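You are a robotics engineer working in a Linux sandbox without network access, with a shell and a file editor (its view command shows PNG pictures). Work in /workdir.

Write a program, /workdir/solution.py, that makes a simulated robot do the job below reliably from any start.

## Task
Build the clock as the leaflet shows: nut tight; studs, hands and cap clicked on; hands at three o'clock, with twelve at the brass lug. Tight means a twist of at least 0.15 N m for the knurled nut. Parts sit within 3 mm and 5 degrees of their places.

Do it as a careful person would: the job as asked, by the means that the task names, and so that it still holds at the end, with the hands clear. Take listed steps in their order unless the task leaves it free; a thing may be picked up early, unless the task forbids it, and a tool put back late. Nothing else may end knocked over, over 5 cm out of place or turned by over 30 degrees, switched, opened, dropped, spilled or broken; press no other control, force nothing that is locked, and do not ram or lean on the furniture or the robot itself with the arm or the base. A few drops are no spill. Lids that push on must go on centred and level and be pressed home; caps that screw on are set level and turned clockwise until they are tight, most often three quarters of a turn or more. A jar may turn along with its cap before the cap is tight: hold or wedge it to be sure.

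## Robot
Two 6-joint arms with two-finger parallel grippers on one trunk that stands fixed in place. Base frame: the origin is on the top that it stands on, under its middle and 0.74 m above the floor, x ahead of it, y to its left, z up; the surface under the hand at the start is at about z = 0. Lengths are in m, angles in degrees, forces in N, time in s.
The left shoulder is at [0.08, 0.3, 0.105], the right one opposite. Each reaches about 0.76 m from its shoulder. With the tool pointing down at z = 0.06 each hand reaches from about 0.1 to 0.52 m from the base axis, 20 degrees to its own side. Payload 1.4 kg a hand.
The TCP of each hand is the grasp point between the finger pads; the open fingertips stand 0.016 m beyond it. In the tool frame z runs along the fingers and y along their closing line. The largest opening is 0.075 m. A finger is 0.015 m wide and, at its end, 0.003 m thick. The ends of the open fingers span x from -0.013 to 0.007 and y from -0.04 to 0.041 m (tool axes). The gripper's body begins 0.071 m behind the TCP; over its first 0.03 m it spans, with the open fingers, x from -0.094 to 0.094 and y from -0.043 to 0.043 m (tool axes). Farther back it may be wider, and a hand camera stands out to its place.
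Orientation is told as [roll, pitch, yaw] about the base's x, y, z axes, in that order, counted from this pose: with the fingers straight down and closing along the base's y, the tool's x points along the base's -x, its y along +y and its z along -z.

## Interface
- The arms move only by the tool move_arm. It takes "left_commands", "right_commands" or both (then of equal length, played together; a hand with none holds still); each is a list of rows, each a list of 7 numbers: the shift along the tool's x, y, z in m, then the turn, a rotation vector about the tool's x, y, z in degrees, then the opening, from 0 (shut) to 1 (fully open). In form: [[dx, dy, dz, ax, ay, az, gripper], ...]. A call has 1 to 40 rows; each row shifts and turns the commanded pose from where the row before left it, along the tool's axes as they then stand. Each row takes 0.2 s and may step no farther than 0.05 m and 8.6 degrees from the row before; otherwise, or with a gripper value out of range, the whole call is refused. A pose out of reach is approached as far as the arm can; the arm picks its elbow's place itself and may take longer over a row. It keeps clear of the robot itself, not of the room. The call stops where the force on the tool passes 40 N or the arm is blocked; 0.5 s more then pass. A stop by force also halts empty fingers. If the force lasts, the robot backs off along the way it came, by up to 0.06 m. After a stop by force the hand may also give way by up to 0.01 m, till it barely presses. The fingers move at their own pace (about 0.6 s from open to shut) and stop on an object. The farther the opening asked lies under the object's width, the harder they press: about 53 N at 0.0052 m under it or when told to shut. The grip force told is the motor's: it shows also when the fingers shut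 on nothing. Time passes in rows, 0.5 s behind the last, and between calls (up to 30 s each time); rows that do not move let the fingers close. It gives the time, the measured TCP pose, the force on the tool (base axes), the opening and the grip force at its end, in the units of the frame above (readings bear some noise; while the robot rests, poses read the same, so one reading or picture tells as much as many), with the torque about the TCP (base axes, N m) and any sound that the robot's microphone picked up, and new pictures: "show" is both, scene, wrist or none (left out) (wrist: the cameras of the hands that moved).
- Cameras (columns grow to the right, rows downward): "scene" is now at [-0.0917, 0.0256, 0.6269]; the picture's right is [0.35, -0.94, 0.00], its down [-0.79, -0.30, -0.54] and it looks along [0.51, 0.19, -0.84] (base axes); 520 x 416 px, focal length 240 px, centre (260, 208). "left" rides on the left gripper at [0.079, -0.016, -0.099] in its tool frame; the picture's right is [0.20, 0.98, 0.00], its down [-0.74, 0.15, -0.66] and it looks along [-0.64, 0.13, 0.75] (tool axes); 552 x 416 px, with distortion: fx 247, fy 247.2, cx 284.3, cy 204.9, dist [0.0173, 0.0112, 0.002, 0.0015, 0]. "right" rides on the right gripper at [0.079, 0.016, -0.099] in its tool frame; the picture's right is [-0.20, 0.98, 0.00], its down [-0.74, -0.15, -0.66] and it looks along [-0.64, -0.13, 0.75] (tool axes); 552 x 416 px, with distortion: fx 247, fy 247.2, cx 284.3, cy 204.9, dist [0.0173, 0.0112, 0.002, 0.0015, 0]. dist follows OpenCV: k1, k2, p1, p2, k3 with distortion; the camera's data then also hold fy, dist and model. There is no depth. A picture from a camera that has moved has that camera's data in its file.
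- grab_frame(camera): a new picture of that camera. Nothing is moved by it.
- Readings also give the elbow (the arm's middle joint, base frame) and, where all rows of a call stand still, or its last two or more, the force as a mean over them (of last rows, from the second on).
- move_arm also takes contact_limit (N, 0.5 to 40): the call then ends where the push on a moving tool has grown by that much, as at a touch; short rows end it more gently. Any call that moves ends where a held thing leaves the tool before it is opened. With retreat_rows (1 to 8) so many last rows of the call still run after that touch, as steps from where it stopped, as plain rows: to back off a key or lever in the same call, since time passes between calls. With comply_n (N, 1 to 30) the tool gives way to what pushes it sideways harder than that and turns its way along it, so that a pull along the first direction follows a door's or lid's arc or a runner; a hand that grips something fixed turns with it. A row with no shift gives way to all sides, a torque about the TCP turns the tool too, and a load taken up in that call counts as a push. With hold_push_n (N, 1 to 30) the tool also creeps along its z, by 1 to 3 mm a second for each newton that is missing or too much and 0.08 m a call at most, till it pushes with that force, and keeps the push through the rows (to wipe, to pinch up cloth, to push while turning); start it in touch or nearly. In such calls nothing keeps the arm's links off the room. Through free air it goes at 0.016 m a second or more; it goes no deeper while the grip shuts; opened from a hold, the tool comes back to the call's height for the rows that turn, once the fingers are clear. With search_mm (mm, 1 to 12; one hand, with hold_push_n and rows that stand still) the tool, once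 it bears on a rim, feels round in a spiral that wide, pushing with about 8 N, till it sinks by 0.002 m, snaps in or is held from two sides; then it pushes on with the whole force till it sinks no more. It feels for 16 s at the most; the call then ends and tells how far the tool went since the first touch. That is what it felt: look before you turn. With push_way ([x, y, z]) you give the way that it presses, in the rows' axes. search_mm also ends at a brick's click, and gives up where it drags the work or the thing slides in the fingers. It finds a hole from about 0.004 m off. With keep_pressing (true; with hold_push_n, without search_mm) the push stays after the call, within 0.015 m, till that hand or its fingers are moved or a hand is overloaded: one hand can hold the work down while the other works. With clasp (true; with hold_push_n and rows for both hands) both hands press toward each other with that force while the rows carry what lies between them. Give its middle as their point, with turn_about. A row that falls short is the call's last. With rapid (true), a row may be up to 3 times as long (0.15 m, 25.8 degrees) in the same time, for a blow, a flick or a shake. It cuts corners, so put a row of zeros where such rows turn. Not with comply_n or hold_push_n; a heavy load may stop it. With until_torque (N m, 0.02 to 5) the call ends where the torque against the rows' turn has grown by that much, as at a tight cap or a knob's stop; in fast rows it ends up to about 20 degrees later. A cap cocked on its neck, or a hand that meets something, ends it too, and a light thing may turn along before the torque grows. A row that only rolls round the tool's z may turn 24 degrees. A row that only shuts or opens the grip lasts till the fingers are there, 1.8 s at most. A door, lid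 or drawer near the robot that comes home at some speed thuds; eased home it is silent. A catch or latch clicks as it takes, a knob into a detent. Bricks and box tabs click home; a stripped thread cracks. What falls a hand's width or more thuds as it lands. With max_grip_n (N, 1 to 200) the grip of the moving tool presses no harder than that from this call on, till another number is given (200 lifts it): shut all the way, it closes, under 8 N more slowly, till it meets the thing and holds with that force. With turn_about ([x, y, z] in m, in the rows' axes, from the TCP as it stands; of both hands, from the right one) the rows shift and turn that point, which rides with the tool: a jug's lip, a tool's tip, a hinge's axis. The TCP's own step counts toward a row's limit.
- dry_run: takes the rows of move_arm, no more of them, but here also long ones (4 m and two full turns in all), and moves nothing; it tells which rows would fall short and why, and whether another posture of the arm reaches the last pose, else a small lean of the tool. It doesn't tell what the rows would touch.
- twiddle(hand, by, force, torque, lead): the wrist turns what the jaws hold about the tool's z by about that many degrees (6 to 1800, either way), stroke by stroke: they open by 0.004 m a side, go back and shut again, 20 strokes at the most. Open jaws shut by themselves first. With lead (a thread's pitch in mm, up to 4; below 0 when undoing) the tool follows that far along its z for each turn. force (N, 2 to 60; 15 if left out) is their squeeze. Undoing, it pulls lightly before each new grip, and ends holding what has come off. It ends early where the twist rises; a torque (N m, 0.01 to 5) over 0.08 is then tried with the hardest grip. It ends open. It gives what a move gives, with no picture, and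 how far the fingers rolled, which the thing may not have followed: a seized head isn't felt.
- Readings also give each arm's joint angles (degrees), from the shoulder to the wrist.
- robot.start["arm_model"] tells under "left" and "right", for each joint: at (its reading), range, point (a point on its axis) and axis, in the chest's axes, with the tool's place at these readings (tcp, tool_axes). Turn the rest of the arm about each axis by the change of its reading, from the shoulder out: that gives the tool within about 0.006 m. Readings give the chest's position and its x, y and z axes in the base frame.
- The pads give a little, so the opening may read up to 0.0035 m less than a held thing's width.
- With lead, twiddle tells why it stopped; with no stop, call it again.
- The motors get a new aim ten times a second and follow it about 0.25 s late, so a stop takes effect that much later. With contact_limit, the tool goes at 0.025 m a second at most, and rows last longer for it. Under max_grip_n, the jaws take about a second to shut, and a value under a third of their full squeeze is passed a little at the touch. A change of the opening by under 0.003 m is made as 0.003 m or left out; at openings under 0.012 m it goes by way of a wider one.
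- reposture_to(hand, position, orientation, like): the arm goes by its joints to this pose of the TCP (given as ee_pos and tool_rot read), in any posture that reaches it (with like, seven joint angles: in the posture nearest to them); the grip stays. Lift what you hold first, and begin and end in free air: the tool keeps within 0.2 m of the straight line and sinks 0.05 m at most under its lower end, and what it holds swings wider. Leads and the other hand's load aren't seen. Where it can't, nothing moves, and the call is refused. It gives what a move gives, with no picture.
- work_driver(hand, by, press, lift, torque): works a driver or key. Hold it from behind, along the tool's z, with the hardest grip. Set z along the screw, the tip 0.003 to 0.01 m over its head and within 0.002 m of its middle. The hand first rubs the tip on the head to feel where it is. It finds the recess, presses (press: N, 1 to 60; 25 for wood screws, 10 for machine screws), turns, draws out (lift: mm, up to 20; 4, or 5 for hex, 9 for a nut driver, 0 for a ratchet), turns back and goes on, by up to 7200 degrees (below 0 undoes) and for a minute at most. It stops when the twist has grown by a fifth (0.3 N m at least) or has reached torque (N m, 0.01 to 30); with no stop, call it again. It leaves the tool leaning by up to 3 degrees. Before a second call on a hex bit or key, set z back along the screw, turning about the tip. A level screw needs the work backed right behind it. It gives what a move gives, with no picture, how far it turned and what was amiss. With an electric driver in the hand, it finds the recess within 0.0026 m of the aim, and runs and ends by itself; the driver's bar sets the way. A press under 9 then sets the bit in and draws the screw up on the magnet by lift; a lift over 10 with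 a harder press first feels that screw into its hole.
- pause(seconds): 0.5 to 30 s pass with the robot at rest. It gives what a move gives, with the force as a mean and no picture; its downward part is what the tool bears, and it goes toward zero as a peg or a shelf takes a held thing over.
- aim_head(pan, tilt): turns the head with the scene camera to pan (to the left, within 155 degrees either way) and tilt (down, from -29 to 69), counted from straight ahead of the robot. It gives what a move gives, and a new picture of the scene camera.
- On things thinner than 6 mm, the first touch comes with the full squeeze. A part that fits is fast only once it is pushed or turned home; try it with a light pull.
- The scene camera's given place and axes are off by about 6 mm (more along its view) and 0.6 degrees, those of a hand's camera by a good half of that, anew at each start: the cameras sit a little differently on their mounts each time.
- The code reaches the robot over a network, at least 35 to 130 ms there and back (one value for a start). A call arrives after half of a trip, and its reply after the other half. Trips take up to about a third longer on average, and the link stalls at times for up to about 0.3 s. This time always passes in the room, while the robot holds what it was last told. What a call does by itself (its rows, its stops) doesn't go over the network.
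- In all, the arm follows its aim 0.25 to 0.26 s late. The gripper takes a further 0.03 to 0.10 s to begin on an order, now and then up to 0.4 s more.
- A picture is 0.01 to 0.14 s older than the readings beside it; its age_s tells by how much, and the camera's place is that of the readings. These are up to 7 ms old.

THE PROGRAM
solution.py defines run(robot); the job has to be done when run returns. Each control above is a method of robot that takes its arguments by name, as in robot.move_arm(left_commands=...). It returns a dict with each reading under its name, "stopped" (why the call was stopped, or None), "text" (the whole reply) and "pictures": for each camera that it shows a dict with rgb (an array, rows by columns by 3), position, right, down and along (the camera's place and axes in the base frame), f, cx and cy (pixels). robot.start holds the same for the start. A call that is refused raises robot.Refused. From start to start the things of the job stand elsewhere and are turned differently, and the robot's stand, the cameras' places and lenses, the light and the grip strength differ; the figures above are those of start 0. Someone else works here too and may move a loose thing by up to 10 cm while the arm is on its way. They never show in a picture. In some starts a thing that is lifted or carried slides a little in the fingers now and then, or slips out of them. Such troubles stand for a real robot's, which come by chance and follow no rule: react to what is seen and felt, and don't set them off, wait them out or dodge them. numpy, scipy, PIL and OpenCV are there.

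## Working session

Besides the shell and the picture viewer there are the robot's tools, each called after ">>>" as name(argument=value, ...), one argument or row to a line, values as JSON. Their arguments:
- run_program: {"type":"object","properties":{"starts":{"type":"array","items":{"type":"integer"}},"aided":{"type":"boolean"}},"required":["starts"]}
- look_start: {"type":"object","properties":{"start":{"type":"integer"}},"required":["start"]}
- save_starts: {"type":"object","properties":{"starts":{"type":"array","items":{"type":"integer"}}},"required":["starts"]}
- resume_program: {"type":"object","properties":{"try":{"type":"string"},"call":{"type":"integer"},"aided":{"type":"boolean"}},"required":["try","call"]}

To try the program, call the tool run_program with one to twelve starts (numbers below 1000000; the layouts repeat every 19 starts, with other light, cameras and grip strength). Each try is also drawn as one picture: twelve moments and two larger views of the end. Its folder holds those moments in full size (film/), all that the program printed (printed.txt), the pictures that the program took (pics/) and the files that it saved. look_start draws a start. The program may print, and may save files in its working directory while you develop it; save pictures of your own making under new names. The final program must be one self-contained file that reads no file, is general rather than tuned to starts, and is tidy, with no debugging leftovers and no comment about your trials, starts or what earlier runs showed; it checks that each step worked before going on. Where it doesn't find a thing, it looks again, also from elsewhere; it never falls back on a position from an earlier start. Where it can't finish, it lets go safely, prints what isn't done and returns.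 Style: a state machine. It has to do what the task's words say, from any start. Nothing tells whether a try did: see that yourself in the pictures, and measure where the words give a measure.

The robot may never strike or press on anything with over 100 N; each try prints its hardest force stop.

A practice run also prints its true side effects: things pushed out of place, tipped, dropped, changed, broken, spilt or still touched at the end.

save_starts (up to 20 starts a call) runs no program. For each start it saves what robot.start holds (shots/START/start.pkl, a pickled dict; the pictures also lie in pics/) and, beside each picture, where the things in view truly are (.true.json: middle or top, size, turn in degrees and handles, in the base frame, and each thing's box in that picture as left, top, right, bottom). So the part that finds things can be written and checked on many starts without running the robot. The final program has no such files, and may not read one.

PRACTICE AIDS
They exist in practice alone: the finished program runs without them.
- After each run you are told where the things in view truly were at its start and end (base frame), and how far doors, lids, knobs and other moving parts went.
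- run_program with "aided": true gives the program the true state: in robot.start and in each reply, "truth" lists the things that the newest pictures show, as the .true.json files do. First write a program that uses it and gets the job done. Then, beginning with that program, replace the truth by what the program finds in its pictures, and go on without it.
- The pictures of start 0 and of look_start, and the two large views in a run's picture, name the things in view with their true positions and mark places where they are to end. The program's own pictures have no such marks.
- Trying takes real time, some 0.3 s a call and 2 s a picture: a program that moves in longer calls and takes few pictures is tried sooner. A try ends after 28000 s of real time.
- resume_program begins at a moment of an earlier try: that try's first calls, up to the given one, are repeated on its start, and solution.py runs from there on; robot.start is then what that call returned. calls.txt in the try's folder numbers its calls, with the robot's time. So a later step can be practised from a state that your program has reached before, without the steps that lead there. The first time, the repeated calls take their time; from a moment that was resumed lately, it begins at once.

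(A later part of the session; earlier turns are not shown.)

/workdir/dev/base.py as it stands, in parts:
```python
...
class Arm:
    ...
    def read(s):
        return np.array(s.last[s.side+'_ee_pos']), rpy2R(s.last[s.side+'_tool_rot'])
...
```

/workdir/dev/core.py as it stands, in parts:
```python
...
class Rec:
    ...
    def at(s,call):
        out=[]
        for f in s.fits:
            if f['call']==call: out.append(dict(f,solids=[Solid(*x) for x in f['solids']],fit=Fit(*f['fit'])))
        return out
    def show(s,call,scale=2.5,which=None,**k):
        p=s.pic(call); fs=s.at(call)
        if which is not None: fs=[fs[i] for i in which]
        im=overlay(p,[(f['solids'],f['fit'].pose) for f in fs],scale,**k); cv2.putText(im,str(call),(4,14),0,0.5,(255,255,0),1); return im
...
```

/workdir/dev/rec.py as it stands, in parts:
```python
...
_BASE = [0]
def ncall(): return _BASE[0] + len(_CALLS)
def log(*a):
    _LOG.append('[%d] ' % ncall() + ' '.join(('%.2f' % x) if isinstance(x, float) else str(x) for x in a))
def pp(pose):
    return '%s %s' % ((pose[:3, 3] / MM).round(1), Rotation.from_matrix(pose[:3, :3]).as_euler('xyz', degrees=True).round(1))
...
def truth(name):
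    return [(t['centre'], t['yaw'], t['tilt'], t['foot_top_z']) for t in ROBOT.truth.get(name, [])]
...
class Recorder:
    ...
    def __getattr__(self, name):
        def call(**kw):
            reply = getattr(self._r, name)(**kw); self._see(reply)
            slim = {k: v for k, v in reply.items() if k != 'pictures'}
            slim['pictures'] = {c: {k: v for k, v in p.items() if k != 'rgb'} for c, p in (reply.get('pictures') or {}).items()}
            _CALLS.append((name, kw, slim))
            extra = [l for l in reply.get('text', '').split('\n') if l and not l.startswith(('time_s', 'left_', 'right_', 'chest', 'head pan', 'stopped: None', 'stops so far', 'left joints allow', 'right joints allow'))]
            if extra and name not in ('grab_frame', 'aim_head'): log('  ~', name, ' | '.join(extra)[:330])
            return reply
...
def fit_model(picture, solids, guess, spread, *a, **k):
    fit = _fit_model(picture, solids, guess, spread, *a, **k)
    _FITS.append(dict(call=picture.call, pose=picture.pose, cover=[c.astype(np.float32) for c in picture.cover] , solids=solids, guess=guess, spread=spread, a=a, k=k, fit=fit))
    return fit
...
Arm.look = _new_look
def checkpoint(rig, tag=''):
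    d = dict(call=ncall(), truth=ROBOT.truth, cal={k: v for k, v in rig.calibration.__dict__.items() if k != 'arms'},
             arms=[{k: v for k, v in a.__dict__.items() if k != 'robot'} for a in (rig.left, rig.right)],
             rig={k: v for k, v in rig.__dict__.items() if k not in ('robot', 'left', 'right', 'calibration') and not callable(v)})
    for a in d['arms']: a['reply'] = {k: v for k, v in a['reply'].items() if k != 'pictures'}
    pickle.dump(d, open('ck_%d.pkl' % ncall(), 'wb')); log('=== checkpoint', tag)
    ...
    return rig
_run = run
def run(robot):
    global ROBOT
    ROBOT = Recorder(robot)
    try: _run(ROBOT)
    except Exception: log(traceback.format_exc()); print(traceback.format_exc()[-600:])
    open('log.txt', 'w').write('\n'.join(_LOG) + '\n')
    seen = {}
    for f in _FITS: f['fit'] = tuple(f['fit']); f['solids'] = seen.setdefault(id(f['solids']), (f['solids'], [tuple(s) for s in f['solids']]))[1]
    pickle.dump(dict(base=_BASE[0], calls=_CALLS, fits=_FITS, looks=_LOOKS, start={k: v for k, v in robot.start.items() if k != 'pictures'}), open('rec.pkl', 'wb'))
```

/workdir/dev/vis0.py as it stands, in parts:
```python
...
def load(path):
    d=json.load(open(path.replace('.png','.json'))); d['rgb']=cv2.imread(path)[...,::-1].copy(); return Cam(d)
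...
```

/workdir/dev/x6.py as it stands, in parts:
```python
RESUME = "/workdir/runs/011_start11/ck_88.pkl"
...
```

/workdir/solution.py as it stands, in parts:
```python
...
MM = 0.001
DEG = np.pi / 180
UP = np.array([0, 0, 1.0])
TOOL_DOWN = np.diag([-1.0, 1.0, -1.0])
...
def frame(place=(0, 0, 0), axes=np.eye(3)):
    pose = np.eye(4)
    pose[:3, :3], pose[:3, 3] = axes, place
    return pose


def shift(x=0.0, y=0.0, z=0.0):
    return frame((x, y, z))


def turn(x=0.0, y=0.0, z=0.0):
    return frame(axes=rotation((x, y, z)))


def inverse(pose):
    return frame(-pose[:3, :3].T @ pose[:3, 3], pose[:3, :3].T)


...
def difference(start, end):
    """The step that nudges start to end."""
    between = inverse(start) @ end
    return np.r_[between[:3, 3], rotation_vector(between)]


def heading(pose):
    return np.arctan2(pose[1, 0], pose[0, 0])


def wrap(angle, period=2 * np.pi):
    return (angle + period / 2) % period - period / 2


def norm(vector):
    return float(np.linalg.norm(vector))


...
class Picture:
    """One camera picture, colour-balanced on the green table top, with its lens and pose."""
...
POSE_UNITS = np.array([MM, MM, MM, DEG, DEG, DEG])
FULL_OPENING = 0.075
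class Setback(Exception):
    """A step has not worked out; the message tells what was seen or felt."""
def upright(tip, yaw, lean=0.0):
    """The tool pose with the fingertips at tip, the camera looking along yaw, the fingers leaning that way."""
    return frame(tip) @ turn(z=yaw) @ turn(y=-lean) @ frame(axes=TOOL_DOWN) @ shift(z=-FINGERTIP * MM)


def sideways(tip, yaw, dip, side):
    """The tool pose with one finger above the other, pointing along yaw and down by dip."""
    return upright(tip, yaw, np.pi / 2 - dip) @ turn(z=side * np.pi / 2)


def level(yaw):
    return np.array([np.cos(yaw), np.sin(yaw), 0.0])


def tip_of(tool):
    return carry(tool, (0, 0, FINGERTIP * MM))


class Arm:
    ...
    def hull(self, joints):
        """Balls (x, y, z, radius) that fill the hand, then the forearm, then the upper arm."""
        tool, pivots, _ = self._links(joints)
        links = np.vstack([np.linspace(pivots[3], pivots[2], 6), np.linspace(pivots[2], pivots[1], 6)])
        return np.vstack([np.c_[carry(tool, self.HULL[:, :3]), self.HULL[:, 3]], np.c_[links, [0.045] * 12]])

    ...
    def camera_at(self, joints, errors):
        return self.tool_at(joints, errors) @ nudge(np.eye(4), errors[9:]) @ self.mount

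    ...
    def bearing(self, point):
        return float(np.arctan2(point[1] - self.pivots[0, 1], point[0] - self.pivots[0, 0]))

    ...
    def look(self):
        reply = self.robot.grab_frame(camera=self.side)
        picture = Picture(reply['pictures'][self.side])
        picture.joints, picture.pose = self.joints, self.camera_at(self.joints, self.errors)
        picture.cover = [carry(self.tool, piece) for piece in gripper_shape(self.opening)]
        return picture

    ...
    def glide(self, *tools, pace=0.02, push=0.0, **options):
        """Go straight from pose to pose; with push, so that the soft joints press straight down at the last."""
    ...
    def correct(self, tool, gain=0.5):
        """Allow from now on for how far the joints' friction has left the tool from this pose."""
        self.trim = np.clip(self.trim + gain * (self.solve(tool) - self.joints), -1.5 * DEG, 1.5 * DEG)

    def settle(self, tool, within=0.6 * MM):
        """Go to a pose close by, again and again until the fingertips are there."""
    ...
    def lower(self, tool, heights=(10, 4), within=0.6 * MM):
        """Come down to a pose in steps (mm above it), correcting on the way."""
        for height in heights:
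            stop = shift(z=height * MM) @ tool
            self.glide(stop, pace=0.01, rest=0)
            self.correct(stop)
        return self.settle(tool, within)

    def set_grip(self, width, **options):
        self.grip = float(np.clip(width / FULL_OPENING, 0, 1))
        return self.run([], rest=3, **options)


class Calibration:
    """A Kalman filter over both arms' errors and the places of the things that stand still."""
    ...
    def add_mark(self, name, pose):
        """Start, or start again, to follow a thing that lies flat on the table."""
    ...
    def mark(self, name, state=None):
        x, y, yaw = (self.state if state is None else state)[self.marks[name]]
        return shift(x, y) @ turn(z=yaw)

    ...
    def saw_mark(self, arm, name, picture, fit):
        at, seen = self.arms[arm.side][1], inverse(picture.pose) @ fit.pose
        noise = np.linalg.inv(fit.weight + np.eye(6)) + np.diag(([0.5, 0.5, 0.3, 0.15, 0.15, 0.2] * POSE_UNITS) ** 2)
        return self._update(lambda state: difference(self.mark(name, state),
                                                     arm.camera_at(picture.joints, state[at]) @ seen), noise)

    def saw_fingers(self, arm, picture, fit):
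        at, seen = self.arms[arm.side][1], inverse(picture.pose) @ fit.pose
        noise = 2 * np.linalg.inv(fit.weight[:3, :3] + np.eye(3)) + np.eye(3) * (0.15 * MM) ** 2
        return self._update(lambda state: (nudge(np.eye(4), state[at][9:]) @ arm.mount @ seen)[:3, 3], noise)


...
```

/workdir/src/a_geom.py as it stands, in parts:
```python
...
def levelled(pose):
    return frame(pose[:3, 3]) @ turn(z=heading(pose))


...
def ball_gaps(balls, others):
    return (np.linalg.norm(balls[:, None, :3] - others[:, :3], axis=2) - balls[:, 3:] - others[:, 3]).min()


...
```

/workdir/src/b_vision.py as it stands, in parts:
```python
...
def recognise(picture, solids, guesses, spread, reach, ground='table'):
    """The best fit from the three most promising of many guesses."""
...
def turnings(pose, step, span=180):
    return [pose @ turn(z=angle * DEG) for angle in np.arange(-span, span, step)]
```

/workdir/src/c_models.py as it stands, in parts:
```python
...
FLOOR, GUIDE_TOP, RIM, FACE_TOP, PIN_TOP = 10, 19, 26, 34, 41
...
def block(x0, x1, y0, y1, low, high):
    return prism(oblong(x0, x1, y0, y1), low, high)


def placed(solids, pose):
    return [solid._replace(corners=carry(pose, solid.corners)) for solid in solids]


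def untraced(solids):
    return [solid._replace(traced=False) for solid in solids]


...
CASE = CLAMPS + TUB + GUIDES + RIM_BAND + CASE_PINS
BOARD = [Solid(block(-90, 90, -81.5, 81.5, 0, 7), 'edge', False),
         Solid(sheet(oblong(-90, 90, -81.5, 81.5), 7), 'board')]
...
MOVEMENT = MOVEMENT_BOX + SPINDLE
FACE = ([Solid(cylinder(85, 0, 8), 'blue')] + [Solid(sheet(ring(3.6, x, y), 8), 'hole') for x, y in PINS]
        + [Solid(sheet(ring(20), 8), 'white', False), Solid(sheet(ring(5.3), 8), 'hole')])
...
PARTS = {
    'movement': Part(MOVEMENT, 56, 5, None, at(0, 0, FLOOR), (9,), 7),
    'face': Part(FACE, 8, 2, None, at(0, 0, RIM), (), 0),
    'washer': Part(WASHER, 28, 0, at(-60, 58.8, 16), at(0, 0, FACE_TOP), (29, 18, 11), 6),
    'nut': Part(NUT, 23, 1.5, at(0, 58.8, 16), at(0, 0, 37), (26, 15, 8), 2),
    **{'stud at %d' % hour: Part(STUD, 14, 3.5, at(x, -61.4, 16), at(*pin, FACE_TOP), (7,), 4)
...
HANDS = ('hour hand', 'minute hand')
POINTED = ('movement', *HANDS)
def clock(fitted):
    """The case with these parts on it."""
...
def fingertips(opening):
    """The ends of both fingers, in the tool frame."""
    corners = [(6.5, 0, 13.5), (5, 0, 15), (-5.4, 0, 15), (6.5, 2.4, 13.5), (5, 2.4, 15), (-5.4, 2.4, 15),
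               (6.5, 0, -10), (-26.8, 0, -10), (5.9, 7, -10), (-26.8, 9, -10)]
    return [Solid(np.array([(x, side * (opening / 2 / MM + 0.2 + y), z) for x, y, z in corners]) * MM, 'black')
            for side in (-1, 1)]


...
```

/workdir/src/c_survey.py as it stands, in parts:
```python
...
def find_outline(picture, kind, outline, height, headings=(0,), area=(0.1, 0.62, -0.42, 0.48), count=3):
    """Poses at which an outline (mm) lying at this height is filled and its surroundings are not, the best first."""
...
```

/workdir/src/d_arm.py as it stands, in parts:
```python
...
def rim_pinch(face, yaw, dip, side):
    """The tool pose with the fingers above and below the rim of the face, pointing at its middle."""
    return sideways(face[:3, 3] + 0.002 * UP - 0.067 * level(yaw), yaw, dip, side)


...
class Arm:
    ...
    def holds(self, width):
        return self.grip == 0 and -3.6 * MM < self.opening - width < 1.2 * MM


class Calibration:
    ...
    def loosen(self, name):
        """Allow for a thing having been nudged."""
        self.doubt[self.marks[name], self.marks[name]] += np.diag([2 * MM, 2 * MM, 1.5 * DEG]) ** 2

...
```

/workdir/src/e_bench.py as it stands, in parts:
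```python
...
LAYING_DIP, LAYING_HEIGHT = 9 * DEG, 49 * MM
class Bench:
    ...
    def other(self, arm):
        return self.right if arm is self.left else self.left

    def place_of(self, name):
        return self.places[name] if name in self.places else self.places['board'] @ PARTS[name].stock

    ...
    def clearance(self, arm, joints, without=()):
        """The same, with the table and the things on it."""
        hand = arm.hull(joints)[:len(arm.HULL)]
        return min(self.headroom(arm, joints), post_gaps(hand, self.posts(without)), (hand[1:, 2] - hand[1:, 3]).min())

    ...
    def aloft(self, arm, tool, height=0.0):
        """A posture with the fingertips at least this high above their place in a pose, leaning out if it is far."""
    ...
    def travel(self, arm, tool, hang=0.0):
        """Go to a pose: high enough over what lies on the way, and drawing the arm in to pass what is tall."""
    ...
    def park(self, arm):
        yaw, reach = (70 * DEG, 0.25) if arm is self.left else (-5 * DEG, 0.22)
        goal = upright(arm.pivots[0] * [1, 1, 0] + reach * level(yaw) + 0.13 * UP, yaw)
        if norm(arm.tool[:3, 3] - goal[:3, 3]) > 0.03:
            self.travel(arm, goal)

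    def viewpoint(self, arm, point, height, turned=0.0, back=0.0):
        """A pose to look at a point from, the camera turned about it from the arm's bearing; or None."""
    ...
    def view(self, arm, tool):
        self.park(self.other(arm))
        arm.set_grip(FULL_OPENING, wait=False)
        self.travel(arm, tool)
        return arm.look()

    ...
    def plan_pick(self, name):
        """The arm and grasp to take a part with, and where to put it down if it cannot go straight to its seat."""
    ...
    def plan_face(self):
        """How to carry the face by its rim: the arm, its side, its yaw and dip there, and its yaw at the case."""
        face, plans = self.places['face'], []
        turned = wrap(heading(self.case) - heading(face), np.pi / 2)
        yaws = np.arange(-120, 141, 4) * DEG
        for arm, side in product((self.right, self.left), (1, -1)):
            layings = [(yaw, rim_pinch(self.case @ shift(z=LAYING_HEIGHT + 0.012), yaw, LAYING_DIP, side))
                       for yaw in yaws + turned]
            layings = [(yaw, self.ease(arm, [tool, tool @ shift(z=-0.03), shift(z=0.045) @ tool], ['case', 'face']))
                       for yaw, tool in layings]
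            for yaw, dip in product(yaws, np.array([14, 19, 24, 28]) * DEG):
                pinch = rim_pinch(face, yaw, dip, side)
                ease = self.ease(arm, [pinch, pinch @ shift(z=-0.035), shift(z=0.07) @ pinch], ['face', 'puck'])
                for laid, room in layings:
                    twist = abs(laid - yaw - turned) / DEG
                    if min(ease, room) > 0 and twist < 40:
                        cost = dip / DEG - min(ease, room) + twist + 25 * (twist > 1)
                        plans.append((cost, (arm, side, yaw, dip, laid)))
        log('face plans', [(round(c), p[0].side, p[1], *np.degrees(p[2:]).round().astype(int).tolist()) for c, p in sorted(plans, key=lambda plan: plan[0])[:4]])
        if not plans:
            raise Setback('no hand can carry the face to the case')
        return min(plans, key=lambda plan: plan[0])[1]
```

```bash
cd /workdir && python - <<'E'
s=open('src/e_bench.py').read()
old=s[s.index("            layings = [(yaw, rim_pinch"):s.index("        log('face plans'")]
new='''            layings = {}
            for laid in yaws + turned:
                tool = rim_pinch(self.case @ shift(z=LAYING_HEIGHT + 0.012), laid, LAYING_DIP, side)
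                layings[laid] = self.ease(arm, [tool, tool @ shift(z=-0.03), shift(z=0.045) @ tool], ['case', 'face'])
            for yaw, dip in product(yaws, np.array([14, 19, 24, 28]) * DEG):
                twists = {laid: abs(laid - yaw - turned) / DEG for laid, room in layings.items() if room > 0}
                if min(twists.values(), default=180) < 40:
                    pinch = rim_pinch(face, yaw, dip, side)
                    ease = self.ease(arm, [pinch, pinch @ shift(z=-0.035), shift(z=0.07) @ pinch], ['face', 'puck'])
                    plans += [(dip / DEG - min(ease, layings[laid]) + twist + 25 * (twist > 1), (arm, side, yaw, dip, laid))
                              for laid, twist in twists.items() if ease > 0 and twist < 40]
'''
s=s.replace(old,new)
open('src/e_bench.py','w').write(s)
s=open('src/c_models.py').read()
s=s.replace("at(0, 0, 37), (26, 15, 8), 2)","at(0, 0, 37), (26, 15), 9)")
open('src/c_models.py','w').write(s)
E
cat > src/f_rig.py <<'E'


# ---------------------------------------------------------------- the bench as the cameras see it

UNSURE = np.array([10, 10, 6, 2, 2, 3]) * POSE_UNITS
KNOWN = np.array([5, 5, 3, 0.8, 0.8, 2]) * POSE_UNITS
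LYING = np.array([8, 8, 0.3, 0.1, 0.1, 6]) * POSE_UNITS
IN_HAND = np.array([3, 3, 0.2, 0.3, 0.3, 3]) * POSE_UNITS
SHIFTED = np.array([1, 1, 0.01, 0.01, 0.01, 0.01]) * POSE_UNITS
STOCKED_BOARD = BOARD + [solid for name in HANDS for solid in placed(PARTS[name].model, PARTS[name].stock)]


def fit_face(picture, guess, spread, reach, span=8):
    """The face: first its disc, then the turn at which its four holes show."""
    disc = fit_model(picture, FACE[:1] + FACE[5:], guess, spread, reach)
    holes = recognise(picture, untraced(FACE[:1]) + FACE[1:5], turnings(disc.pose, 2, span), SHIFTED, 2)
    fit = fit_model(picture, FACE, frame(disc.pose[:3, 3], holes.pose[:3, :3]), spread)
    log('face', disc.quality, holes.quality, fit.quality, pp(fit.pose), near('face', fit.pose))
    return fit._replace(quality=min(fit.quality, 2 * holes.quality))


def fit_before(picture, model, guess, spread, reach, scenery):
    """Fit a model that stands out against other solids, which are given in the base frame."""
    return fit_model(picture, untraced(placed(scenery, inverse(guess))) + model, guess, spread, reach)


class Rig(Bench):
    """Finds things, and learns from them how the arms' readings are off."""

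    def __init__(self, robot):
        super().__init__(robot)
        self.calibration = Calibration([self.left, self.right])

    def scan(self, pan):
        """Likely places of the large things, by the head camera."""
        picture_of = {}
        for arm in (self.left, self.right):
            self.park(arm)
        picture = Picture(self.robot.aim_head(pan=pan, tilt=58)['pictures']['scene'])
        for arm in (self.left, self.right):
            picture.cover += [ball[:3] + ball[3] * block(-1, 1, -1, 1, -1, 1) / MM for ball in arm.hull(arm.joints)]
            picture.cover.append(arm.pivots[0] * [1, 1, 0] + block(-60, 55, -110, 110, 0, 30))
        found = {name: find_outline(picture, *how) for name, how in OUTLINES.items()}
        log('scan', {name: [(round(score, 2), *(pose[:2, 3] / MM).round().tolist()) for score, pose in some[:2]] for name, some in found.items()})
        return {name: [pose for score, pose in some if score > 0.2] for name, some in found.items()}

    def see_fingers(self, arm, picture):
        cover, picture.cover = picture.cover, picture.cover[:-2]
        fit = fit_model(picture, fingertips(arm.opening), arm.tool, [4, 4, 4, 0.05, 0.05, 0.05] * POSE_UNITS, reach=16)
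        picture.cover = cover
        log('fingers', arm.side, fit.quality, difference(arm.tool, fit.pose)[:3] / MM)
        return fit.quality > 0.75 and self.calibration.saw_fingers(arm, picture, fit)

    def see_mark(self, arm, picture, name, fit):
        """Take in a fit of the case or the board."""
        log('mark', arm.side, name, fit.quality, difference(self.places[name], fit.pose) / POSE_UNITS)
        if fit.quality < 0.55:
            return False
        if name not in self.calibration.marks:
            self.calibration.add_mark(name, fit.pose)
        taken = self.calibration.saw_mark(arm, name, picture, fit)
        self.places.update({mark: self.calibration.mark(mark) for mark in self.calibration.marks})
        log('   taken', taken, pp(self.places[name]), near(name, self.places[name]))
        return taken

    def study(self, arm, name, views):
        """Look at the case or the board from several sides; tells in how many views it was seen."""
        seen = 0
        for turned, height, back in views:
            tool = self.viewpoint(arm, self.places[name][:3, 3], height, turned * DEG, back)
            if tool is None:
                continue
            picture = self.view(arm, tool)
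            guess, model = self.places[name], CASE if name == 'case' else BOARD
            if name not in self.calibration.marks:
                guesses = turnings(guess, 5) if name == 'case' else [each for quarter in turnings(guess, 90)
                                                                     for each in turnings(quarter, 3, 6)]
                guess = recognise(picture, CASE if name == 'case' else STOCKED_BOARD, guesses, UNSURE, 45).pose
            seen += self.see_mark(arm, picture, name, fit_model(picture, model, guess, UNSURE, 12 if seen else 30))
        return seen

    def scenery(self):
        """What may lie behind a part in a picture, in the base frame."""
        return placed(BOARD, self.places['board']) + placed(clock(self.fitted), self.case)

    def see_part(self, picture, name, guess, reach):
        """Where a part lies that is expected at a pose, or None."""
        fit = fit_before(picture, PARTS[name].model, guess, LYING, reach, self.scenery())
        log('see', name, fit.quality, fit.count, difference(guess, fit.pose) / POSE_UNITS, near(name, fit.pose))
        if fit.quality < 0.6 or fit.count < 12:
            return None
        return frame((*fit.pose[:2, 3], guess[2, 3])) @ turn(z=heading(fit.pose if name in POINTED else guess))

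    def look_at(self, point, height):
        """A picture of a place by the nearer hand that can show it, or None."""
        for arm in sorted((self.left, self.right), key=lambda arm: norm(point - arm.pivots[0]) + 0.1 * (arm is self.right)):
            tool = self.viewpoint(arm, point, height, back=0.01)
            if tool is not None:
                return self.view(arm, tool)
        return None

    def see_clock(self, picture, hidden=()):
        """The case's pose by a picture of it and all that is on it, partly behind solids given in the base frame."""
        model = clock(self.fitted) + untraced(placed(hidden, inverse(self.case)))
        fit = fit_model(picture, model, self.case, KNOWN, 10)
        log('clock', fit.quality, difference(self.case, fit.pose) / POSE_UNITS, near('case', fit.pose))
        if fit.quality < 0.5:
            raise Setback('the clock is not to be seen where it stood')
        return fit

    def follow_case(self, picture, fit):
        self.calibration.loosen('case')
        self.see_mark(self.left, picture, 'case', fit)

    def seat_by_picture(self, picture, name, case, hidden):
        """A part's seat in the case's frame, moved to where the spindle or the pin shows."""
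        seat = PARTS[name].seat
        if name == 'movement':
            return seat
        model = [solid._replace(traced=solid.traced and np.abs(solid.corners - seat[:3, 3])[:, :2].max() < 0.013
                                and solid.paint != 'hole') for solid in clock(self.fitted)]
        fit = fit_model(picture, model + untraced(placed(hidden, inverse(case))), case, SHIFTED)
        log('seat', fit.quality, fit.count, difference(case, fit.pose)[:2] / MM)
        return inverse(case) @ fit.pose @ seat if fit.quality > 0.5 else seat
E
cat > src/g_job.py <<'E'


# ---------------------------------------------------------------- the job

class State(Enum):
    SURVEY = auto()
    CALIBRATE = auto()
    CHOOSE = auto()
    FIND = auto()
    PICK = auto()
    HAND_OVER = auto()
    SET_ON = auto()
    LET_GO = auto()
    TIGHTEN = auto()
    SNAP = auto()
    PRESS = auto()
    LIFT_FACE = auto()
    LAY_FACE = auto()
    TURN_FACE = auto()
    INSPECT = auto()
    RECOVER = auto()
    FINISH = auto()
    END = auto()


def spiral(pitch, count):
    """Evenly spread places round a middle, the nearest first."""
    index = np.arange(count)
    return pitch * 0.55 * np.sqrt(index)[:, None] * np.c_[np.cos(2.4 * index), np.sin(2.4 * index)]


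class Job:
    """The state machine. Each state is a method that returns the next state, or raises a Setback."""

    def __init__(self, robot):
        self.robot, self.rig = robot, Rig(robot)
        self.name = None
        self.arm = self.rig.left
        self.held = None
        self.target = None
        self.likely = {}
        self.setbacks = []

    @property
    def part(self):
        return PARTS[self.name]

    def run(self, state=State.SURVEY):
        while state is not State.END:
            log_state(self, state)
            try:
                state = getattr(self, state.name.lower())()
            except (Setback, self.robot.Refused) as setback:
                log('SETBACK', self.name, setback)
                self.setbacks.append((self.name, str(setback)))
                state = State.END if state is State.FINISH else State.RECOVER

    # -- getting to know the bench

    def survey(self):
        for pan in (10, -15, 35):
            self.likely = self.rig.scan(pan)
            if all(self.likely[name] for name in ('case', 'board', 'face', 'movement')):
                self.rig.places.update({name: poses[0] for name, poses in self.likely.items() if poses})
                self.rig.places['puck'] = self.rig.places['face']
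                return State.CALIBRATE
        raise Setback('the case, the board, the face and the movement are not all in sight')

    def calibrate(self):
        rig = self.rig
        views = [(0, 0.1, 0), (70, 0.08, 0.02), (-70, 0.08, 0.02), (0, 0.065, 0.02)]
        for arm, own, far in ((rig.right, 'board', 'case'), (rig.left, 'case', 'board')):
            if not rig.see_fingers(arm, arm.look()):
                raise Setback('the %s camera does not show the fingers' % arm.side)
            if rig.study(arm, own, views) < 2:
                raise Setback('the %s is not to be made out' % own)
            rig.study(arm, far, [(0, 0.1, 0.02)])
        return State.CHOOSE

    def choose(self):
        self.name = next((name for name in PARTS if name not in self.rig.fitted), None)
        if self.name is None:
            return State.FINISH
        return State.FIND if self.part.stock is None else State.PICK

    def find(self):
        rig = self.rig
        for guess in self.likely[self.name]:
            picture = rig.look_at(guess[:3, 3], 0.09)
            if picture is None:
                continue
            if self.name == 'face':
                fit = fit_face(picture, frame(guess[:3, 3] + 0.03 * UP), LYING * 2, 45, 45)
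            else:
                fit = recognise(picture, MOVEMENT, turnings(guess, 10), LYING * 2, 40)
            log('find', self.name, fit.quality, pp(fit.pose), near(self.name, fit.pose))
            if fit.quality > 0.6:
                rig.places[self.name] = levelled(fit.pose)
                return State.LIFT_FACE if self.name == 'face' else State.PICK
        raise Setback('the %s is not to be found' % self.name)

    # -- taking parts to the case

    def pick(self):
        rig, name = self.rig, self.name
        arm, grasp, self.target = rig.plan_pick(name)
        width = (9.5 if name == 'movement' and self.target is not None else self.part.width) * MM
        self.arm, expected = arm, rig.place_of(name)
        rig.park(rig.other(arm))
        arm.set_grip(width + 0.019, wait=False)
        rig.travel(arm, shift(z=0.035 + 0.015 * (name == 'movement')) @ expected @ grasp)
        place = rig.see_part(arm.look(), name, expected, 25)
        if place is None:
            raise Setback('the %s is not where it lay' % name)
        rig.places[name] = place
        if not rig.ease(arm, [place @ grasp], [name]) > -1:
            return State.PICK
        arm.lower(place @ grasp, (12, 4))
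        arm.set_grip(0)
        log_arm(arm, 'grip')
        if not arm.holds(width):
            raise Setback('the fingers did not close on the %s' % name)
        place = rig.see_part(arm.look(), name, place, 6)
        if place is None:
            raise Setback('the %s does not sit right in the fingers' % name)
        self.held = inverse(arm.tool) @ place
        log('held', pp(self.held))
        arm.glide(shift(z=0.02) @ arm.tool, pace=0.008, rest=0)
        del rig.places[name]
        return State.SET_ON if self.target is None else State.HAND_OVER

    def hang(self):
        """How far the held part reaches below the fingertips."""
        return max(0.0, tip_of(self.arm.tool)[2] - (self.arm.tool @ self.held)[2, 3])

    def release(self, width, rise=0.035):
        self.arm.glide(self.arm.tool, rest=0)
        self.arm.set_grip(width)
        self.held = None
        self.arm.glide(shift(z=rise) @ self.arm.tool, rest=0)

    def hand_over(self):
        arm, tool = self.arm, self.target @ inverse(self.held)
        self.rig.travel(arm, shift(z=0.014) @ tool, self.hang())
        arm.glide(shift(z=-0.003) @ tool, pace=0.004, push=2.5)
        log_arm(arm, 'put')
        self.release(arm.opening + 0.018, 0.045)
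        self.rig.places[self.name] = self.target
        return State.PICK

    def sight(self):
        """Look at the held part and the clock together: the picture, the part's pose, and the clock's fit."""
        rig, picture, expected = self.rig, self.arm.look(), self.arm.tool @ self.held
        case = rig.see_clock(picture, placed(self.part.model, expected))
        fit = fit_before(picture, self.part.model, expected, IN_HAND, 6, placed(clock(rig.fitted), case.pose))
        log('in hand', fit.quality, fit.count, difference(expected, fit.pose) / POSE_UNITS, near(self.name, fit.pose))
        if fit.quality < 0.45:
            raise Setback('the %s is not to be seen in the fingers' % self.name)
        return picture, fit.pose, case

    def above_seat(self, height, offset=(0, 0)):
        """The tool pose that holds the part this many mm above its seat."""
        return shift(*offset, height * MM) @ self.target @ inverse(self.held)

    def height(self):
        return ((self.arm.tool @ self.held)[2, 3] - self.target[2, 3]) / MM

    def set_on(self):
        rig, arm, part = self.rig, self.arm, self.part
        self.target = rig.case @ part.seat
        if self.name not in POINTED:
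            facing = heading(inverse(self.held) @ frame(axes=TOOL_DOWN))
            self.target = frame(self.target[:3, 3]) @ turn(z=arm.bearing(self.target[:3, 3]) - facing)
        rig.travel(arm, self.above_seat(part.ledges[0] + 17), self.hang())
        picture, pose, case = self.sight()
        self.held = inverse(arm.tool) @ pose
        seat = rig.seat_by_picture(picture, self.name, case.pose, placed(part.model, pose))
        before = arm.tool
        rig.follow_case(picture, case)
        seen = arm.camera_at(picture.joints, arm.errors) @ inverse(picture.pose) @ case.pose @ seat
        self.target = frame(seen[:3, 3]) @ turn(z=heading(seen if self.name in POINTED else self.target))
        for ledge, below in zip(part.ledges, (*part.ledges[1:], part.ledges[-1] - part.sink)):
            self.pass_ledge(ledge, ledge - below, seat)
        return {'movement': State.LET_GO, 'washer': State.LET_GO, 'nut': State.TIGHTEN}.get(self.name, State.SNAP)

    def pass_ledge(self, ledge, sink, seat):
        """Lower the part past a height at which it can catch. Where it does, see how far off it is, and try again."""
        arm, aim = self.arm, np.zeros(2)
        for dither in spiral(0.6 * MM, 13)[1:]:
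            arm.lower(self.above_seat(ledge + 3, aim), [6] * int(self.height() > ledge + 12))
            log('  above', ledge, self.height(), ((arm.tool @ self.held) - self.target)[:2, 3] / MM)
            arm.glide(self.above_seat(ledge - min(sink, 3) - 3, aim), pace=0.002)
            log('  down', ledge, self.height(), ((arm.tool @ self.held) - self.target)[:2, 3] / MM, arm.reply['left_force'])
            if self.height() < ledge - 0.6 - min(sink / 2, 2):
                return
            picture, pose, case = self.sight()
            wanted = (case.pose @ seat)[:3, 3] + ledge * MM * UP
            ray = pose[:3, 3] - picture.pose[:3, 3]
            miss = (pose[:3, 3] + ray * (wanted[2] - pose[2, 3]) / ray[2] - wanted)[:2]
            log('  caught', miss / MM, 'dz', (wanted[2] - pose[2, 3]) / MM)
            aim = np.clip(aim + dither - miss, -5 * MM, 5 * MM)
        raise Setback('the %s does not go on' % self.name)

    # -- making parts fast

    def let_go(self):
        self.arm.glide(self.above_seat(-3), pace=0.003)
        log('  seated', self.height())
        self.release((self.part.width + 12) * MM)
        return State.INSPECT

    def tighten(self):
        arm, axis = self.arm, self.target[:3, 3] + 2.7 * MM * UP
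        arm.glide(self.above_seat(3), pace=0.003)
        log('  nut at', self.height())
        self.held = None

        def tool(angle):
            return upright(axis, arm.bearing(axis) + angle * DEG)

        def twist():
            return arm.reply['left_ft_torque'][2]

        friction = [0.0]
        for _ in range(20):
            arm.glide(arm.tool, rest=0)
            arm.set_grip(0.036)
            now = wrap(heading(arm.tool @ frame(axes=TOOL_DOWN)) - arm.bearing(axis)) / DEG
            arm.glide(*map(tool, np.linspace(now, 100, 14)[1:]), rest=0)
            arm.settle(tool(100), MM)
            arm.set_grip(0)
            log_arm(arm, 'nut grip')
            if not arm.holds(0.0235):
                raise Setback('the fingers did not close on the nut')
            if arm.glide(*map(tool, np.linspace(100, -95, 26)[1:]), push=2.5, until_torque=0.2):
                friction.append(twist())
                log_arm(arm, 'stroke')
                continue
            now = wrap(heading(arm.tool @ frame(axes=TOOL_DOWN)) - arm.bearing(axis)) / DEG
            for angle in np.arange(now - 2, max(now - 45, -112), -3):
                arm.glide(tool(angle))
                log_arm(arm, 'twist')
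                if twist() - np.median(friction) > 0.27:
                    self.release(0.04)
                    return State.INSPECT
        raise Setback('the nut does not get tight')

    def push_home(self, tool, forces):
        """Press harder and harder until a click is heard."""
        self.arm.heard = ''
        for force in forces:
            self.arm.glide(tool, push=force, pace=0.005)
            log('  push', force, (tip_of(self.arm.tool) - tip_of(tool)) / MM, self.arm.reply['left_force'], self.arm.heard)
            if self.arm.heard:
                return True
        return False

    def snap(self):
        offset = (self.arm.tool @ self.held - self.target)[:2, 3]
        clicked = self.push_home(self.above_seat(0, offset), (8, 13, 18, 22))
        self.release((self.part.width + 14) * MM, 0.02)
        return State.INSPECT if clicked else State.PRESS

    def press(self):
        arm = self.arm
        top = max(solid.corners[:, 2].max() for solid in self.part.model)
        tool = upright(self.target[:3, 3] + (top + MM) * UP, heading(arm.tool @ frame(axes=TOOL_DOWN)))
        arm.set_grip(0.0095 if self.name in HANDS else 0)
        arm.lower(shift(z=0.005) @ tool, (6,))
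        clicked = self.push_home(tool, (10, 20, 26, 31, 35))
        arm.glide(shift(z=0.015) @ tool)
        if not clicked:
            raise Setback('the %s does not click on' % self.name)
        return State.INSPECT

    # -- the face

    def lift_face(self):
        rig = self.rig
        arm, side, yaw, dip, laid = rig.plan_face()
        self.arm, face = arm, rig.places['face']
        rig.park(rig.other(arm))
        arm.set_grip(0.032, wait=False)
        rig.travel(arm, shift(z=0.08) @ rim_pinch(face, yaw, dip, side) @ shift(z=-0.035), 0.03)
        fit = fit_model(arm.look(), FACE, face, UNSURE, 25)
        log('face by holder', fit.quality, fit.count, difference(face, fit.pose) / POSE_UNITS)
        if fit.quality < 0.5:
            raise Setback('the face is not where it lay')
        pinch = rim_pinch(fit.pose, yaw, dip, side)
        arm.glide(pinch @ shift(z=-0.035), rest=0)
        arm.correct(pinch @ shift(z=-0.035))
        arm.glide(pinch, pace=0.008)
        log('at rim', difference(pinch, arm.tool) / POSE_UNITS)
        arm.glide(shift(z=0.01) @ pinch, rest=0)
        arm.set_grip(0, wait=False)
        arm.glide(frame(0.008 * level(yaw) + 0.085 * UP) @ pinch, pace=0.008)
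        log_arm(arm, 'lifted')
        if not arm.holds(0.008):
            raise Setback('the fingers did not close on the face')
        self.held = inverse(sideways((0, 0, 0), yaw, 0, side)) @ frame(0.066 * level(yaw) - 0.004 * UP, face[:3, :3])
        self.target = laid
        arm.load = (1.4, self.held[:3, 3])
        del rig.places['face']
        return State.LAY_FACE

    def lay_face(self):
        rig, arm, laid = self.rig, self.arm, self.target
        watcher, middle = rig.other(arm), rig.case[:3, 3]
        yaw = heading(turn(z=laid) @ frame(axes=TOOL_DOWN)) + heading(self.held) * 0
        side = np.sign(-arm.tool[2, 1])
        square = heading(sideways((0, 0, 0), laid, 0, side) @ self.held)

        def tool(height):
            return (frame(middle + height * UP) @ turn(*(LAYING_DIP * level(laid + np.pi / 2))) @ turn(z=square)
                    @ inverse(self.held))

        rig.travel(arm, tool(0.09), 0.04)
        watcher.set_grip(FULL_OPENING, wait=False)
        rig.travel(watcher, rig.watching(watcher, middle), 0.075)
        spread, reach = UNSURE, 30
        for height in (0.072, 0.066, 0.06, 0.056, LAYING_HEIGHT):
            fit = fit_face(watcher.look(), arm.tool @ self.held, spread, reach)
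            log('face held', difference(arm.tool @ self.held, fit.pose) / POSE_UNITS, pp(inverse(rig.case) @ fit.pose))
            if fit.quality < 0.5:
                raise Setback('the face is not to be seen in the fingers')
            self.held, spread, reach = inverse(arm.tool) @ fit.pose, [2, 2, 1, 1, 1, 2] * POSE_UNITS, 6
            twist = wrap(heading(rig.case) - heading(fit.pose), np.pi / 2)
            square = heading(fit.pose) + twist * (abs(twist) < 7 * DEG)
            if height > LAYING_HEIGHT:
                arm.lower(tool(height), (10, 4) if height > 0.07 else (0,))
        arm.glide(tool(LAYING_HEIGHT), pace=0.003)
        log('laid', pp(inverse(rig.case) @ arm.tool @ self.held))
        arm.load, self.held = (0.0, np.zeros(3)), None
        arm.set_grip(0.03)
        arm.glide(arm.tool @ shift(z=-0.035), pace=0.005)
        arm.glide(shift(z=0.06) @ arm.tool, rest=0)
        rig.park(arm)
        return State.TURN_FACE

    def turn_face(self):
        rig = self.rig
        picture = rig.look_at(rig.case[:3, 3], 0.1)
        fit = fit_face(picture, rig.case @ shift(z=0.033), UNSURE, 20, 45)
        lying = inverse(rig.case) @ fit.pose
        log('face lies', pp(lying))
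        if fit.quality < 0.5 or lying[2, 3] > (RIM + 4) * MM:
            raise Setback('the face has not gone down over the pins')
        rig.fitted.append('face')
        return State.CHOOSE

    # -- checking

    def inspect(self):
        rig, arm = self.rig, self.arm
        arm.set_grip(0.05, wait=False)
        arm.glide(shift(z=max(0, 0.09 - tip_of(arm.tool)[2])) @ arm.tool)
        picture = arm.look()
        case = rig.see_clock(picture, placed(self.part.model, rig.case @ self.part.seat)).pose
        seat = case @ self.part.seat
        fit = fit_before(picture, self.part.model, seat, LYING, 8, placed(clock(rig.fitted), case))
        off = difference(seat, fit.pose)
        log('inspect', self.name, fit.quality, off / POSE_UNITS, near(self.name, fit.pose))
        if fit.quality < 0.45 or norm(off[:2]) > 2.5 * MM or (self.name in POINTED and abs(off[5]) > 4 * DEG):
            raise Setback('the %s does not sit at its place' % self.name)
        rig.fitted.append(self.name)
        return State.CHOOSE

    def recover(self):
        return State.END

    def finish(self):
        for arm in (self.rig.left, self.rig.right):
            self.rig.park(arm)
        return State.END


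def run(robot):
    Job(robot).run()
E
cat >> src/e_bench.py <<'E'

    def watching(self, arm, point):
        """A pose from which the arm can watch the other one work at a point."""
        busy = self.other(arm).hull(self.other(arm).joints)
        for back, turned in product((0.04, 0.07, 0.1), ROLLS[:7]):
            yaw = arm.bearing(point) + turned
            tool = upright(point - back * level(yaw) + 0.145 * UP, yaw)
            joints = self.aloft(arm, tool)
            if joints is not None and self.clearance(arm, joints) > 0.004 and ball_gaps(arm.hull(joints), busy) > 0.025:
                return tool
        raise Setback('the %s hand has no room to watch' % arm.side)
E
python - <<'E'
s=open('/workdir/dev/rec.py').read()
a=s.index('def checkpoint'); b=s.index('_run = run')
s=s[:a]+'''_NAMES = {'washer': 'washer', 'nut': 'knurled nut', 'hour hand': 'hour hand', 'minute hand': 'minute hand', 'cap': 'centre cap', 'movement': 'clock movement', 'face': 'poured clock face', 'case': 'clock case', 'board': 'peg board'}
def near(name, pose):
    ts = ROBOT.truth.get(_NAMES.get(name, 'hour stud'), [])
    if not ts: return ''
    t = min(ts, key=lambda t: norm(np.array(t['centre'][:2]) - pose[:2, 3])); return 'T<%s %s %s %s>' % ((np.array(t['centre']) * 1000).round(), t['yaw'], t['tilt'], (np.array(t['foot_top_z']) * 1000).round())
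log_arm = state
class _P(pickle.Pickler):
    def persistent_id(self, o):
        if o is ROBOT: return 'robot'
        if isinstance(o, type) and o.__name__ in ('Job', 'Rig', 'Arm', 'Calibration'): return o.__name__
        if isinstance(o, dict) and 'pictures' in o and 'time_s' in o: return ('reply', {k: v for k, v in o.items() if k != 'pictures'})
    def reducer_override(self, o):
        if type(o).__name__ in ('Job', 'Rig', 'Arm', 'Calibration'): return object.__new__, (type(o),), o.__dict__
        return NotImplemented
class _U(pickle.Unpickler):
    def persistent_load(self, i): return ROBOT if i == 'robot' else i[1] if isinstance(i, tuple) else globals()[i]
def log_state(job, st):
    log('=====', st.name, job.name, 't=%.0f' % max(a.reply['time_s'] for a in (job.rig.left, job.rig.right)))
    os.makedirs('ck', exist_ok=True)
    with open('ck_%d_%s.pkl' % (ncall(), st.name), 'wb') as f: _P(f).dump((job, st.name, ncall(), ROBOT.truth))
    open('log.txt', 'w').write('\\n'.join(_LOG) + '\\n')
    if STOP and STOP(job, st): raise KeyboardInterrupt
'''+s[b:]
s=s.replace("    try: _run(ROBOT)\n","""    try:
        if RESUME:
            job, st, _BASE[0], known = _U(open(RESUME, 'rb')).load(); ROBOT.truth = {**known, **ROBOT.truth}; job.run(State[st])
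        else: _run(ROBOT)
    except KeyboardInterrupt: pass
""").replace("    os.makedirs('ck', exist_ok=True)\n","")
s=s.replace("extra = [l for l in reply.get('text', '').split('\\n') if l and not l.startswith((","extra = [l for l in reply.get('text', '').split('\\n') if l and not l.startswith(('heard: none', ")
open('/workdir/dev/rec.py','w').write(s)
E
cat > dev/build.sh <<'E'
#!/bin/bash
# usage: [RESUME=path] [STOP=expr] build.sh [extra.py...]
cd /workdir; (cat src/*.py; echo; echo "RESUME = '$RESUME'"; echo "STOP = lambda job, st: ${STOP:-False}"; cat "$@" /dev/null; cat dev/rec.py) > solution.py; python -c "import ast;ast.parse(open('/workdir/solution.py').read())"
E
sed -i '/picture_of = {}/d' src/f_rig.py
sed -i '/yaw = heading(turn(z=laid) @ frame(axes=TOOL_DOWN))/d; /        before = arm.tool$/d' src/g_job.py
cd dev && python - <<'E'
from core import *
for side in (1,-1): print(side, sideways((0,0,0),0.3,0.1,side)[2,1])
E
```

```text
1 0.9950041652780257
-1 -0.9950041652780257
```

```bash
cd /workdir && python - <<'E'
s=open('src/g_job.py').read()
s=s.replace("side = np.sign(-arm.tool[2, 1])","side = np.sign(arm.tool[2, 1])")
s=s.replace("""        rig.travel(arm, shift(z=0.035 + 0.015 * (name == 'movement')) @ expected @ grasp)
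""","""        hover = shift(z=0.05 if name == 'movement' else 0.035)
        rig.travel(arm, hover @ expected @ grasp)
""")
s=s.replace("""        if not rig.ease(arm, [place @ grasp], [name]) > -1:
            return State.PICK
""","""        if norm((place - expected)[:2, 3]) > 0.008 or rig.ease(arm, [place @ grasp], [name]) <= -1:
            return State.PICK
""")
open('src/g_job.py','w').write(s)
E
dev/build.sh
```

```text
(no output)
```

>>> run_program(
  starts=[11],
  aided=true,
)

```text
start 11: the program ran to its end; ended at 102 s after 53 calls; force stops 0; side effects: clock works is still touched; picture: runs/020_start11/film.png
truly, at the start (base frame, m): clock movement middle [0.5, 0.004, 0.027], turned 25.0 degrees; poured clock face middle [0.387, 0.367, 0.034], turned -99.0 degrees; washer middle [0.354, -0.009, 0.018], turned -71.0 degrees; hour hand middle [0.318, -0.029, 0.019], turned -71.0 degrees; minute hand middle [0.308, -0.12, 0.019], turned 19.0 degrees; centre cap middle [0.393, -0.122, 0.021], turned -71.0 degrees; drying puck middle [0.387, 0.367, 0.015], turned -119.0 degrees; clock case middle [0.357, 0.15, 0.021], turned -90.0 degrees; long frame rail middle [0.332, 0.505, 0.011], turned 0.0 degrees; peg board middle [0.318, -0.085, 0.01], turned -71.0 degrees; short frame rail middle [0.332, 0.554, 0.011], turned 0.0 degrees; long frame rail middle [0.332, 0.603, 0.011], turned 0.0 degrees; clock leaflet middle [0.67, 0.08, 0.133], turned -93.0 degrees; short frame rail middle [0.332, 0.652, 0.011], turned 0.0 degrees
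truly, at the end (base frame, m): clock movement middle [0.33, 0.15, 0.056], turned -90.0 degrees; poured clock face middle [0.387, 0.367, 0.034], turned -99.0 degrees; washer middle [0.354, -0.009, 0.018], turned -71.0 degrees; knurled nut middle [0.373, -0.066, 0.019], turned -71.0 degrees; hour stud middle [0.267, -0.126, 0.022], turned -71.0 degrees; hour stud middle [0.282, -0.167, 0.022], turned -71.0 degrees; hour hand middle [0.318, -0.029, 0.019], turned -71.0 degrees; minute hand middle [0.308, -0.12, 0.019], turned 19.0 degrees; centre cap middle [0.393, -0.122, 0.021], turned -71.0 degrees; clock case middle [0.357, 0.15, 0.021], turned -90.0 degrees; peg board middle [0.318, -0.085, 0.01], turned -71.0 degrees; clock leaflet middle [0.67, 0.08, 0.133], turned -93.0 degrees; long frame rail middle [0.332, 0.505, 0.011], turned 0.0 degrees; short frame rail middle [0.332, 0.554, 0.011], turned 0.0 degrees
```

```bash
cd /workdir; grep -v settle runs/020_start11/log.txt | cut -c1-250
```

```text
[0] ===== SURVEY None t=0
[0] travel left via 0 room 0.00 height 46.00
[1] travel right via 0 room 0.00 height 46.00
[3] scan {'case': [(0.79, 340.0, 132.0), (0.43, 289.0, -81.0)], 'board': [(0.9, 322.0, -102.0), (0.66, 355.0, 141.0)], 'face': [(0.49, 394.0, 348.0), (0.2, 355.0, 411.0)], 'movement': [(0.51, 499.0, -9.0), (0.39, 346.0, 306.0)], 'leaflet': [(0.55, 58
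[3] ===== CALIBRATE None t=6
[4] fingers right 0.99 [1.81 2.46 0.8 ]
[4] travel right via 0 room 0.00 height 46.00
[6] mark right board 0.84 [-11.3   -1.09   2.73  -3.42   0.56   2.16]
[6]    taken True [323.8 -83.4   0. ] [  0.    0.  -69.9] T<[318. -85.  10.] -71.0 0 [ 0. 20.]>
[6] travel right via 0 room 0.00 height 46.00
[8] mark right board 0.91 [-2.22 -0.4  -0.31  1.17 -0.9  -0.36]
[8]    taken True [320.6 -84.2   0. ] [  0.    0.  -71.5] T<[318. -85.  10.] -71.0 0 [ 0. 20.]>
[8] travel right via 0 room 0.00 height 46.00
[10] mark right board 0.97 [ 0.46  1.38 -1.35  1.17 -0.45 -0.42]
[10]    taken True [319.1 -84.1   0. ] [  0.    0.  -72.1] T<[318. -85.  10.] -71.0 0 [ 0. 20.]>
[10] travel right via 0 room 0.00 height 46.00
[12] mark right board 0.83 [-1.1  -1.41  0.03  0.48 -0.16 -0.  ]
[12]    taken True [318.5 -84.8   0. ] [  0.    0.  -71.8] T<[318. -85.  10.] -71.0 0 [ 0. 20.]>
[12] travel right via 0 room 0.00 height 58.00
[14] mark right case 0.80 [-5.4  20.71  2.35  0.71  0.03 -1.3 ]
[14]    taken True [333.3 154.9   0. ] [ 0.   0.  -0.4] T<[357. 150.  21.] -90.0 0 [ 0. 41.]>
[15] fingers left 0.90 [-1.45 -2.21 -1.55]
[15] travel right via 0 room 0.00 height 58.00
[16] travel left via 0 room 0.00 height 58.00
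[18] mark left case 0.82 [  5.24 -16.     0.74  -2.33  -1.96   2.78]
[18]    taken True [335.3 151.8   0. ] [ 0.   0.  -0.4] T<[357. 150.  21.] -90.0 0 [ 0. 41.]>
[18] travel left via 0 room 0.00 height 58.00
[20] mark left case 0.78 [ 0.79  0.53 -0.67  0.06 -0.09  0.16]
[20]    taken True [335.6 151.4   0. ] [ 0.   0.  -0.6] T<[357. 150.  21.] -90.0 0 [ 0. 41.]>
[20] travel left via 0 room 0.00 height 58.00
[22] mark left case 0.83 [-0.43  1.44  0.08  0.7  -0.12  0.14]
[22]    taken True [334.7 151.7   0. ] [ 0.   0.  -0.1] T<[357. 150.  21.] -90.0 0 [ 0. 41.]>
[22] travel left via 0 room 0.00 height 58.00
[24] mark left case 0.83 [ 0.66  0.65 -0.26 -0.14 -0.08  0.17]
[24]    taken True [334.7 151.8   0. ] [ 0.  0. -0.] T<[357. 150.  21.] -90.0 0 [ 0. 41.]>
[24] travel left via 0 room 0.00 height 58.00
[26] mark left board 0.99 [-2.92 -2.85  1.77 -0.34 -0.52 -0.39]
[26]    taken True [319.1 -85.3   0. ] [  0.    0.  -70.3] T<[318. -85.  10.] -71.0 0 [ 0. 20.]>
[26] ===== CHOOSE None t=59
[26] ===== FIND movement t=59
[26] travel left via 0 room 0.00 height 70.00
[28] find movement 0.96 [502.2   9.3  -0.1] [  0.1  -0.  116. ] T<[500.   4.  27.] 25.0 0 [ 0. 53.]>
[28] ===== PICK movement t=62
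[28] travel left via 0 room 0.00 height 70.00
[30] see movement 0.96 337 [ 1.66  0.71 -0.17  0.02 -0.01 -0.15] T<[500.   4.  27.] 25.0 0 [ 0. 53.]>
[34] grip left tip [500.7  10.2  22.8] F [-0.9, 0.8, -0.9] T [-0.02, 0.0, 0.01] open 8.3 54.10
[35] see movement 0.84 249 [ 1.11  0.78 -0.23  0.   -0.   -0.02] T<[500.   4.  27.] 25.0 0 [ 0. 54.]>
[35] held [ 9.1  0.2 36.1] [-169.5   17.    32.3]
[36] ===== HAND_OVER movement t=70
[36] travel left via 0 room 0.00 height 80.93
[38] put left tip [188.1 122.3  24.1] F [0.0, 2.2, 8.3] T [0.11, 0.18, -0.01] open 8.3 54.10
[41] ===== PICK movement t=82
[41] travel left via 0 room 0.00 height 70.00
[43] see movement 0.96 351 [ 3.    2.45  0.21  0.03  0.03 -0.15] T<[188. 121.  27.] -25.0 0 [ 0. 53.]>
[49] grip left tip [187.1 120.4   4.3] F [0.7, -0.6, -0.1] T [0.03, 0.0, 0.02] open 55.1 53.60
[50] see movement 0.93 390 [-0.05  0.38  0.46  0.07  0.06 -0.45] T<[188. 121.  27.] -25.0 0 [ 0. 53.]>
[50] held [-3.8  0.  19.3] [ 179.9   -0.2 -179.7]
[51] ===== SET_ON movement t=96
[51] travel left via 0 room 0.00 height 62.26
[53] clock 0.82 [ 0.42  0.59 -0.41  0.16  0.04  0.19] T<[357. 150.  21.] -90.0 0 [ 0. 41.]>
[53] in hand 0.41 412 [-6.14 -0.56 -0.12  0.04  0.22 -0.21] T<[330. 150.  56.] -90.0 8 [25. 87.]>
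[53] SETBACK movement the movement is not to be seen in the fingers
[53] ===== RECOVER movement t=102
```

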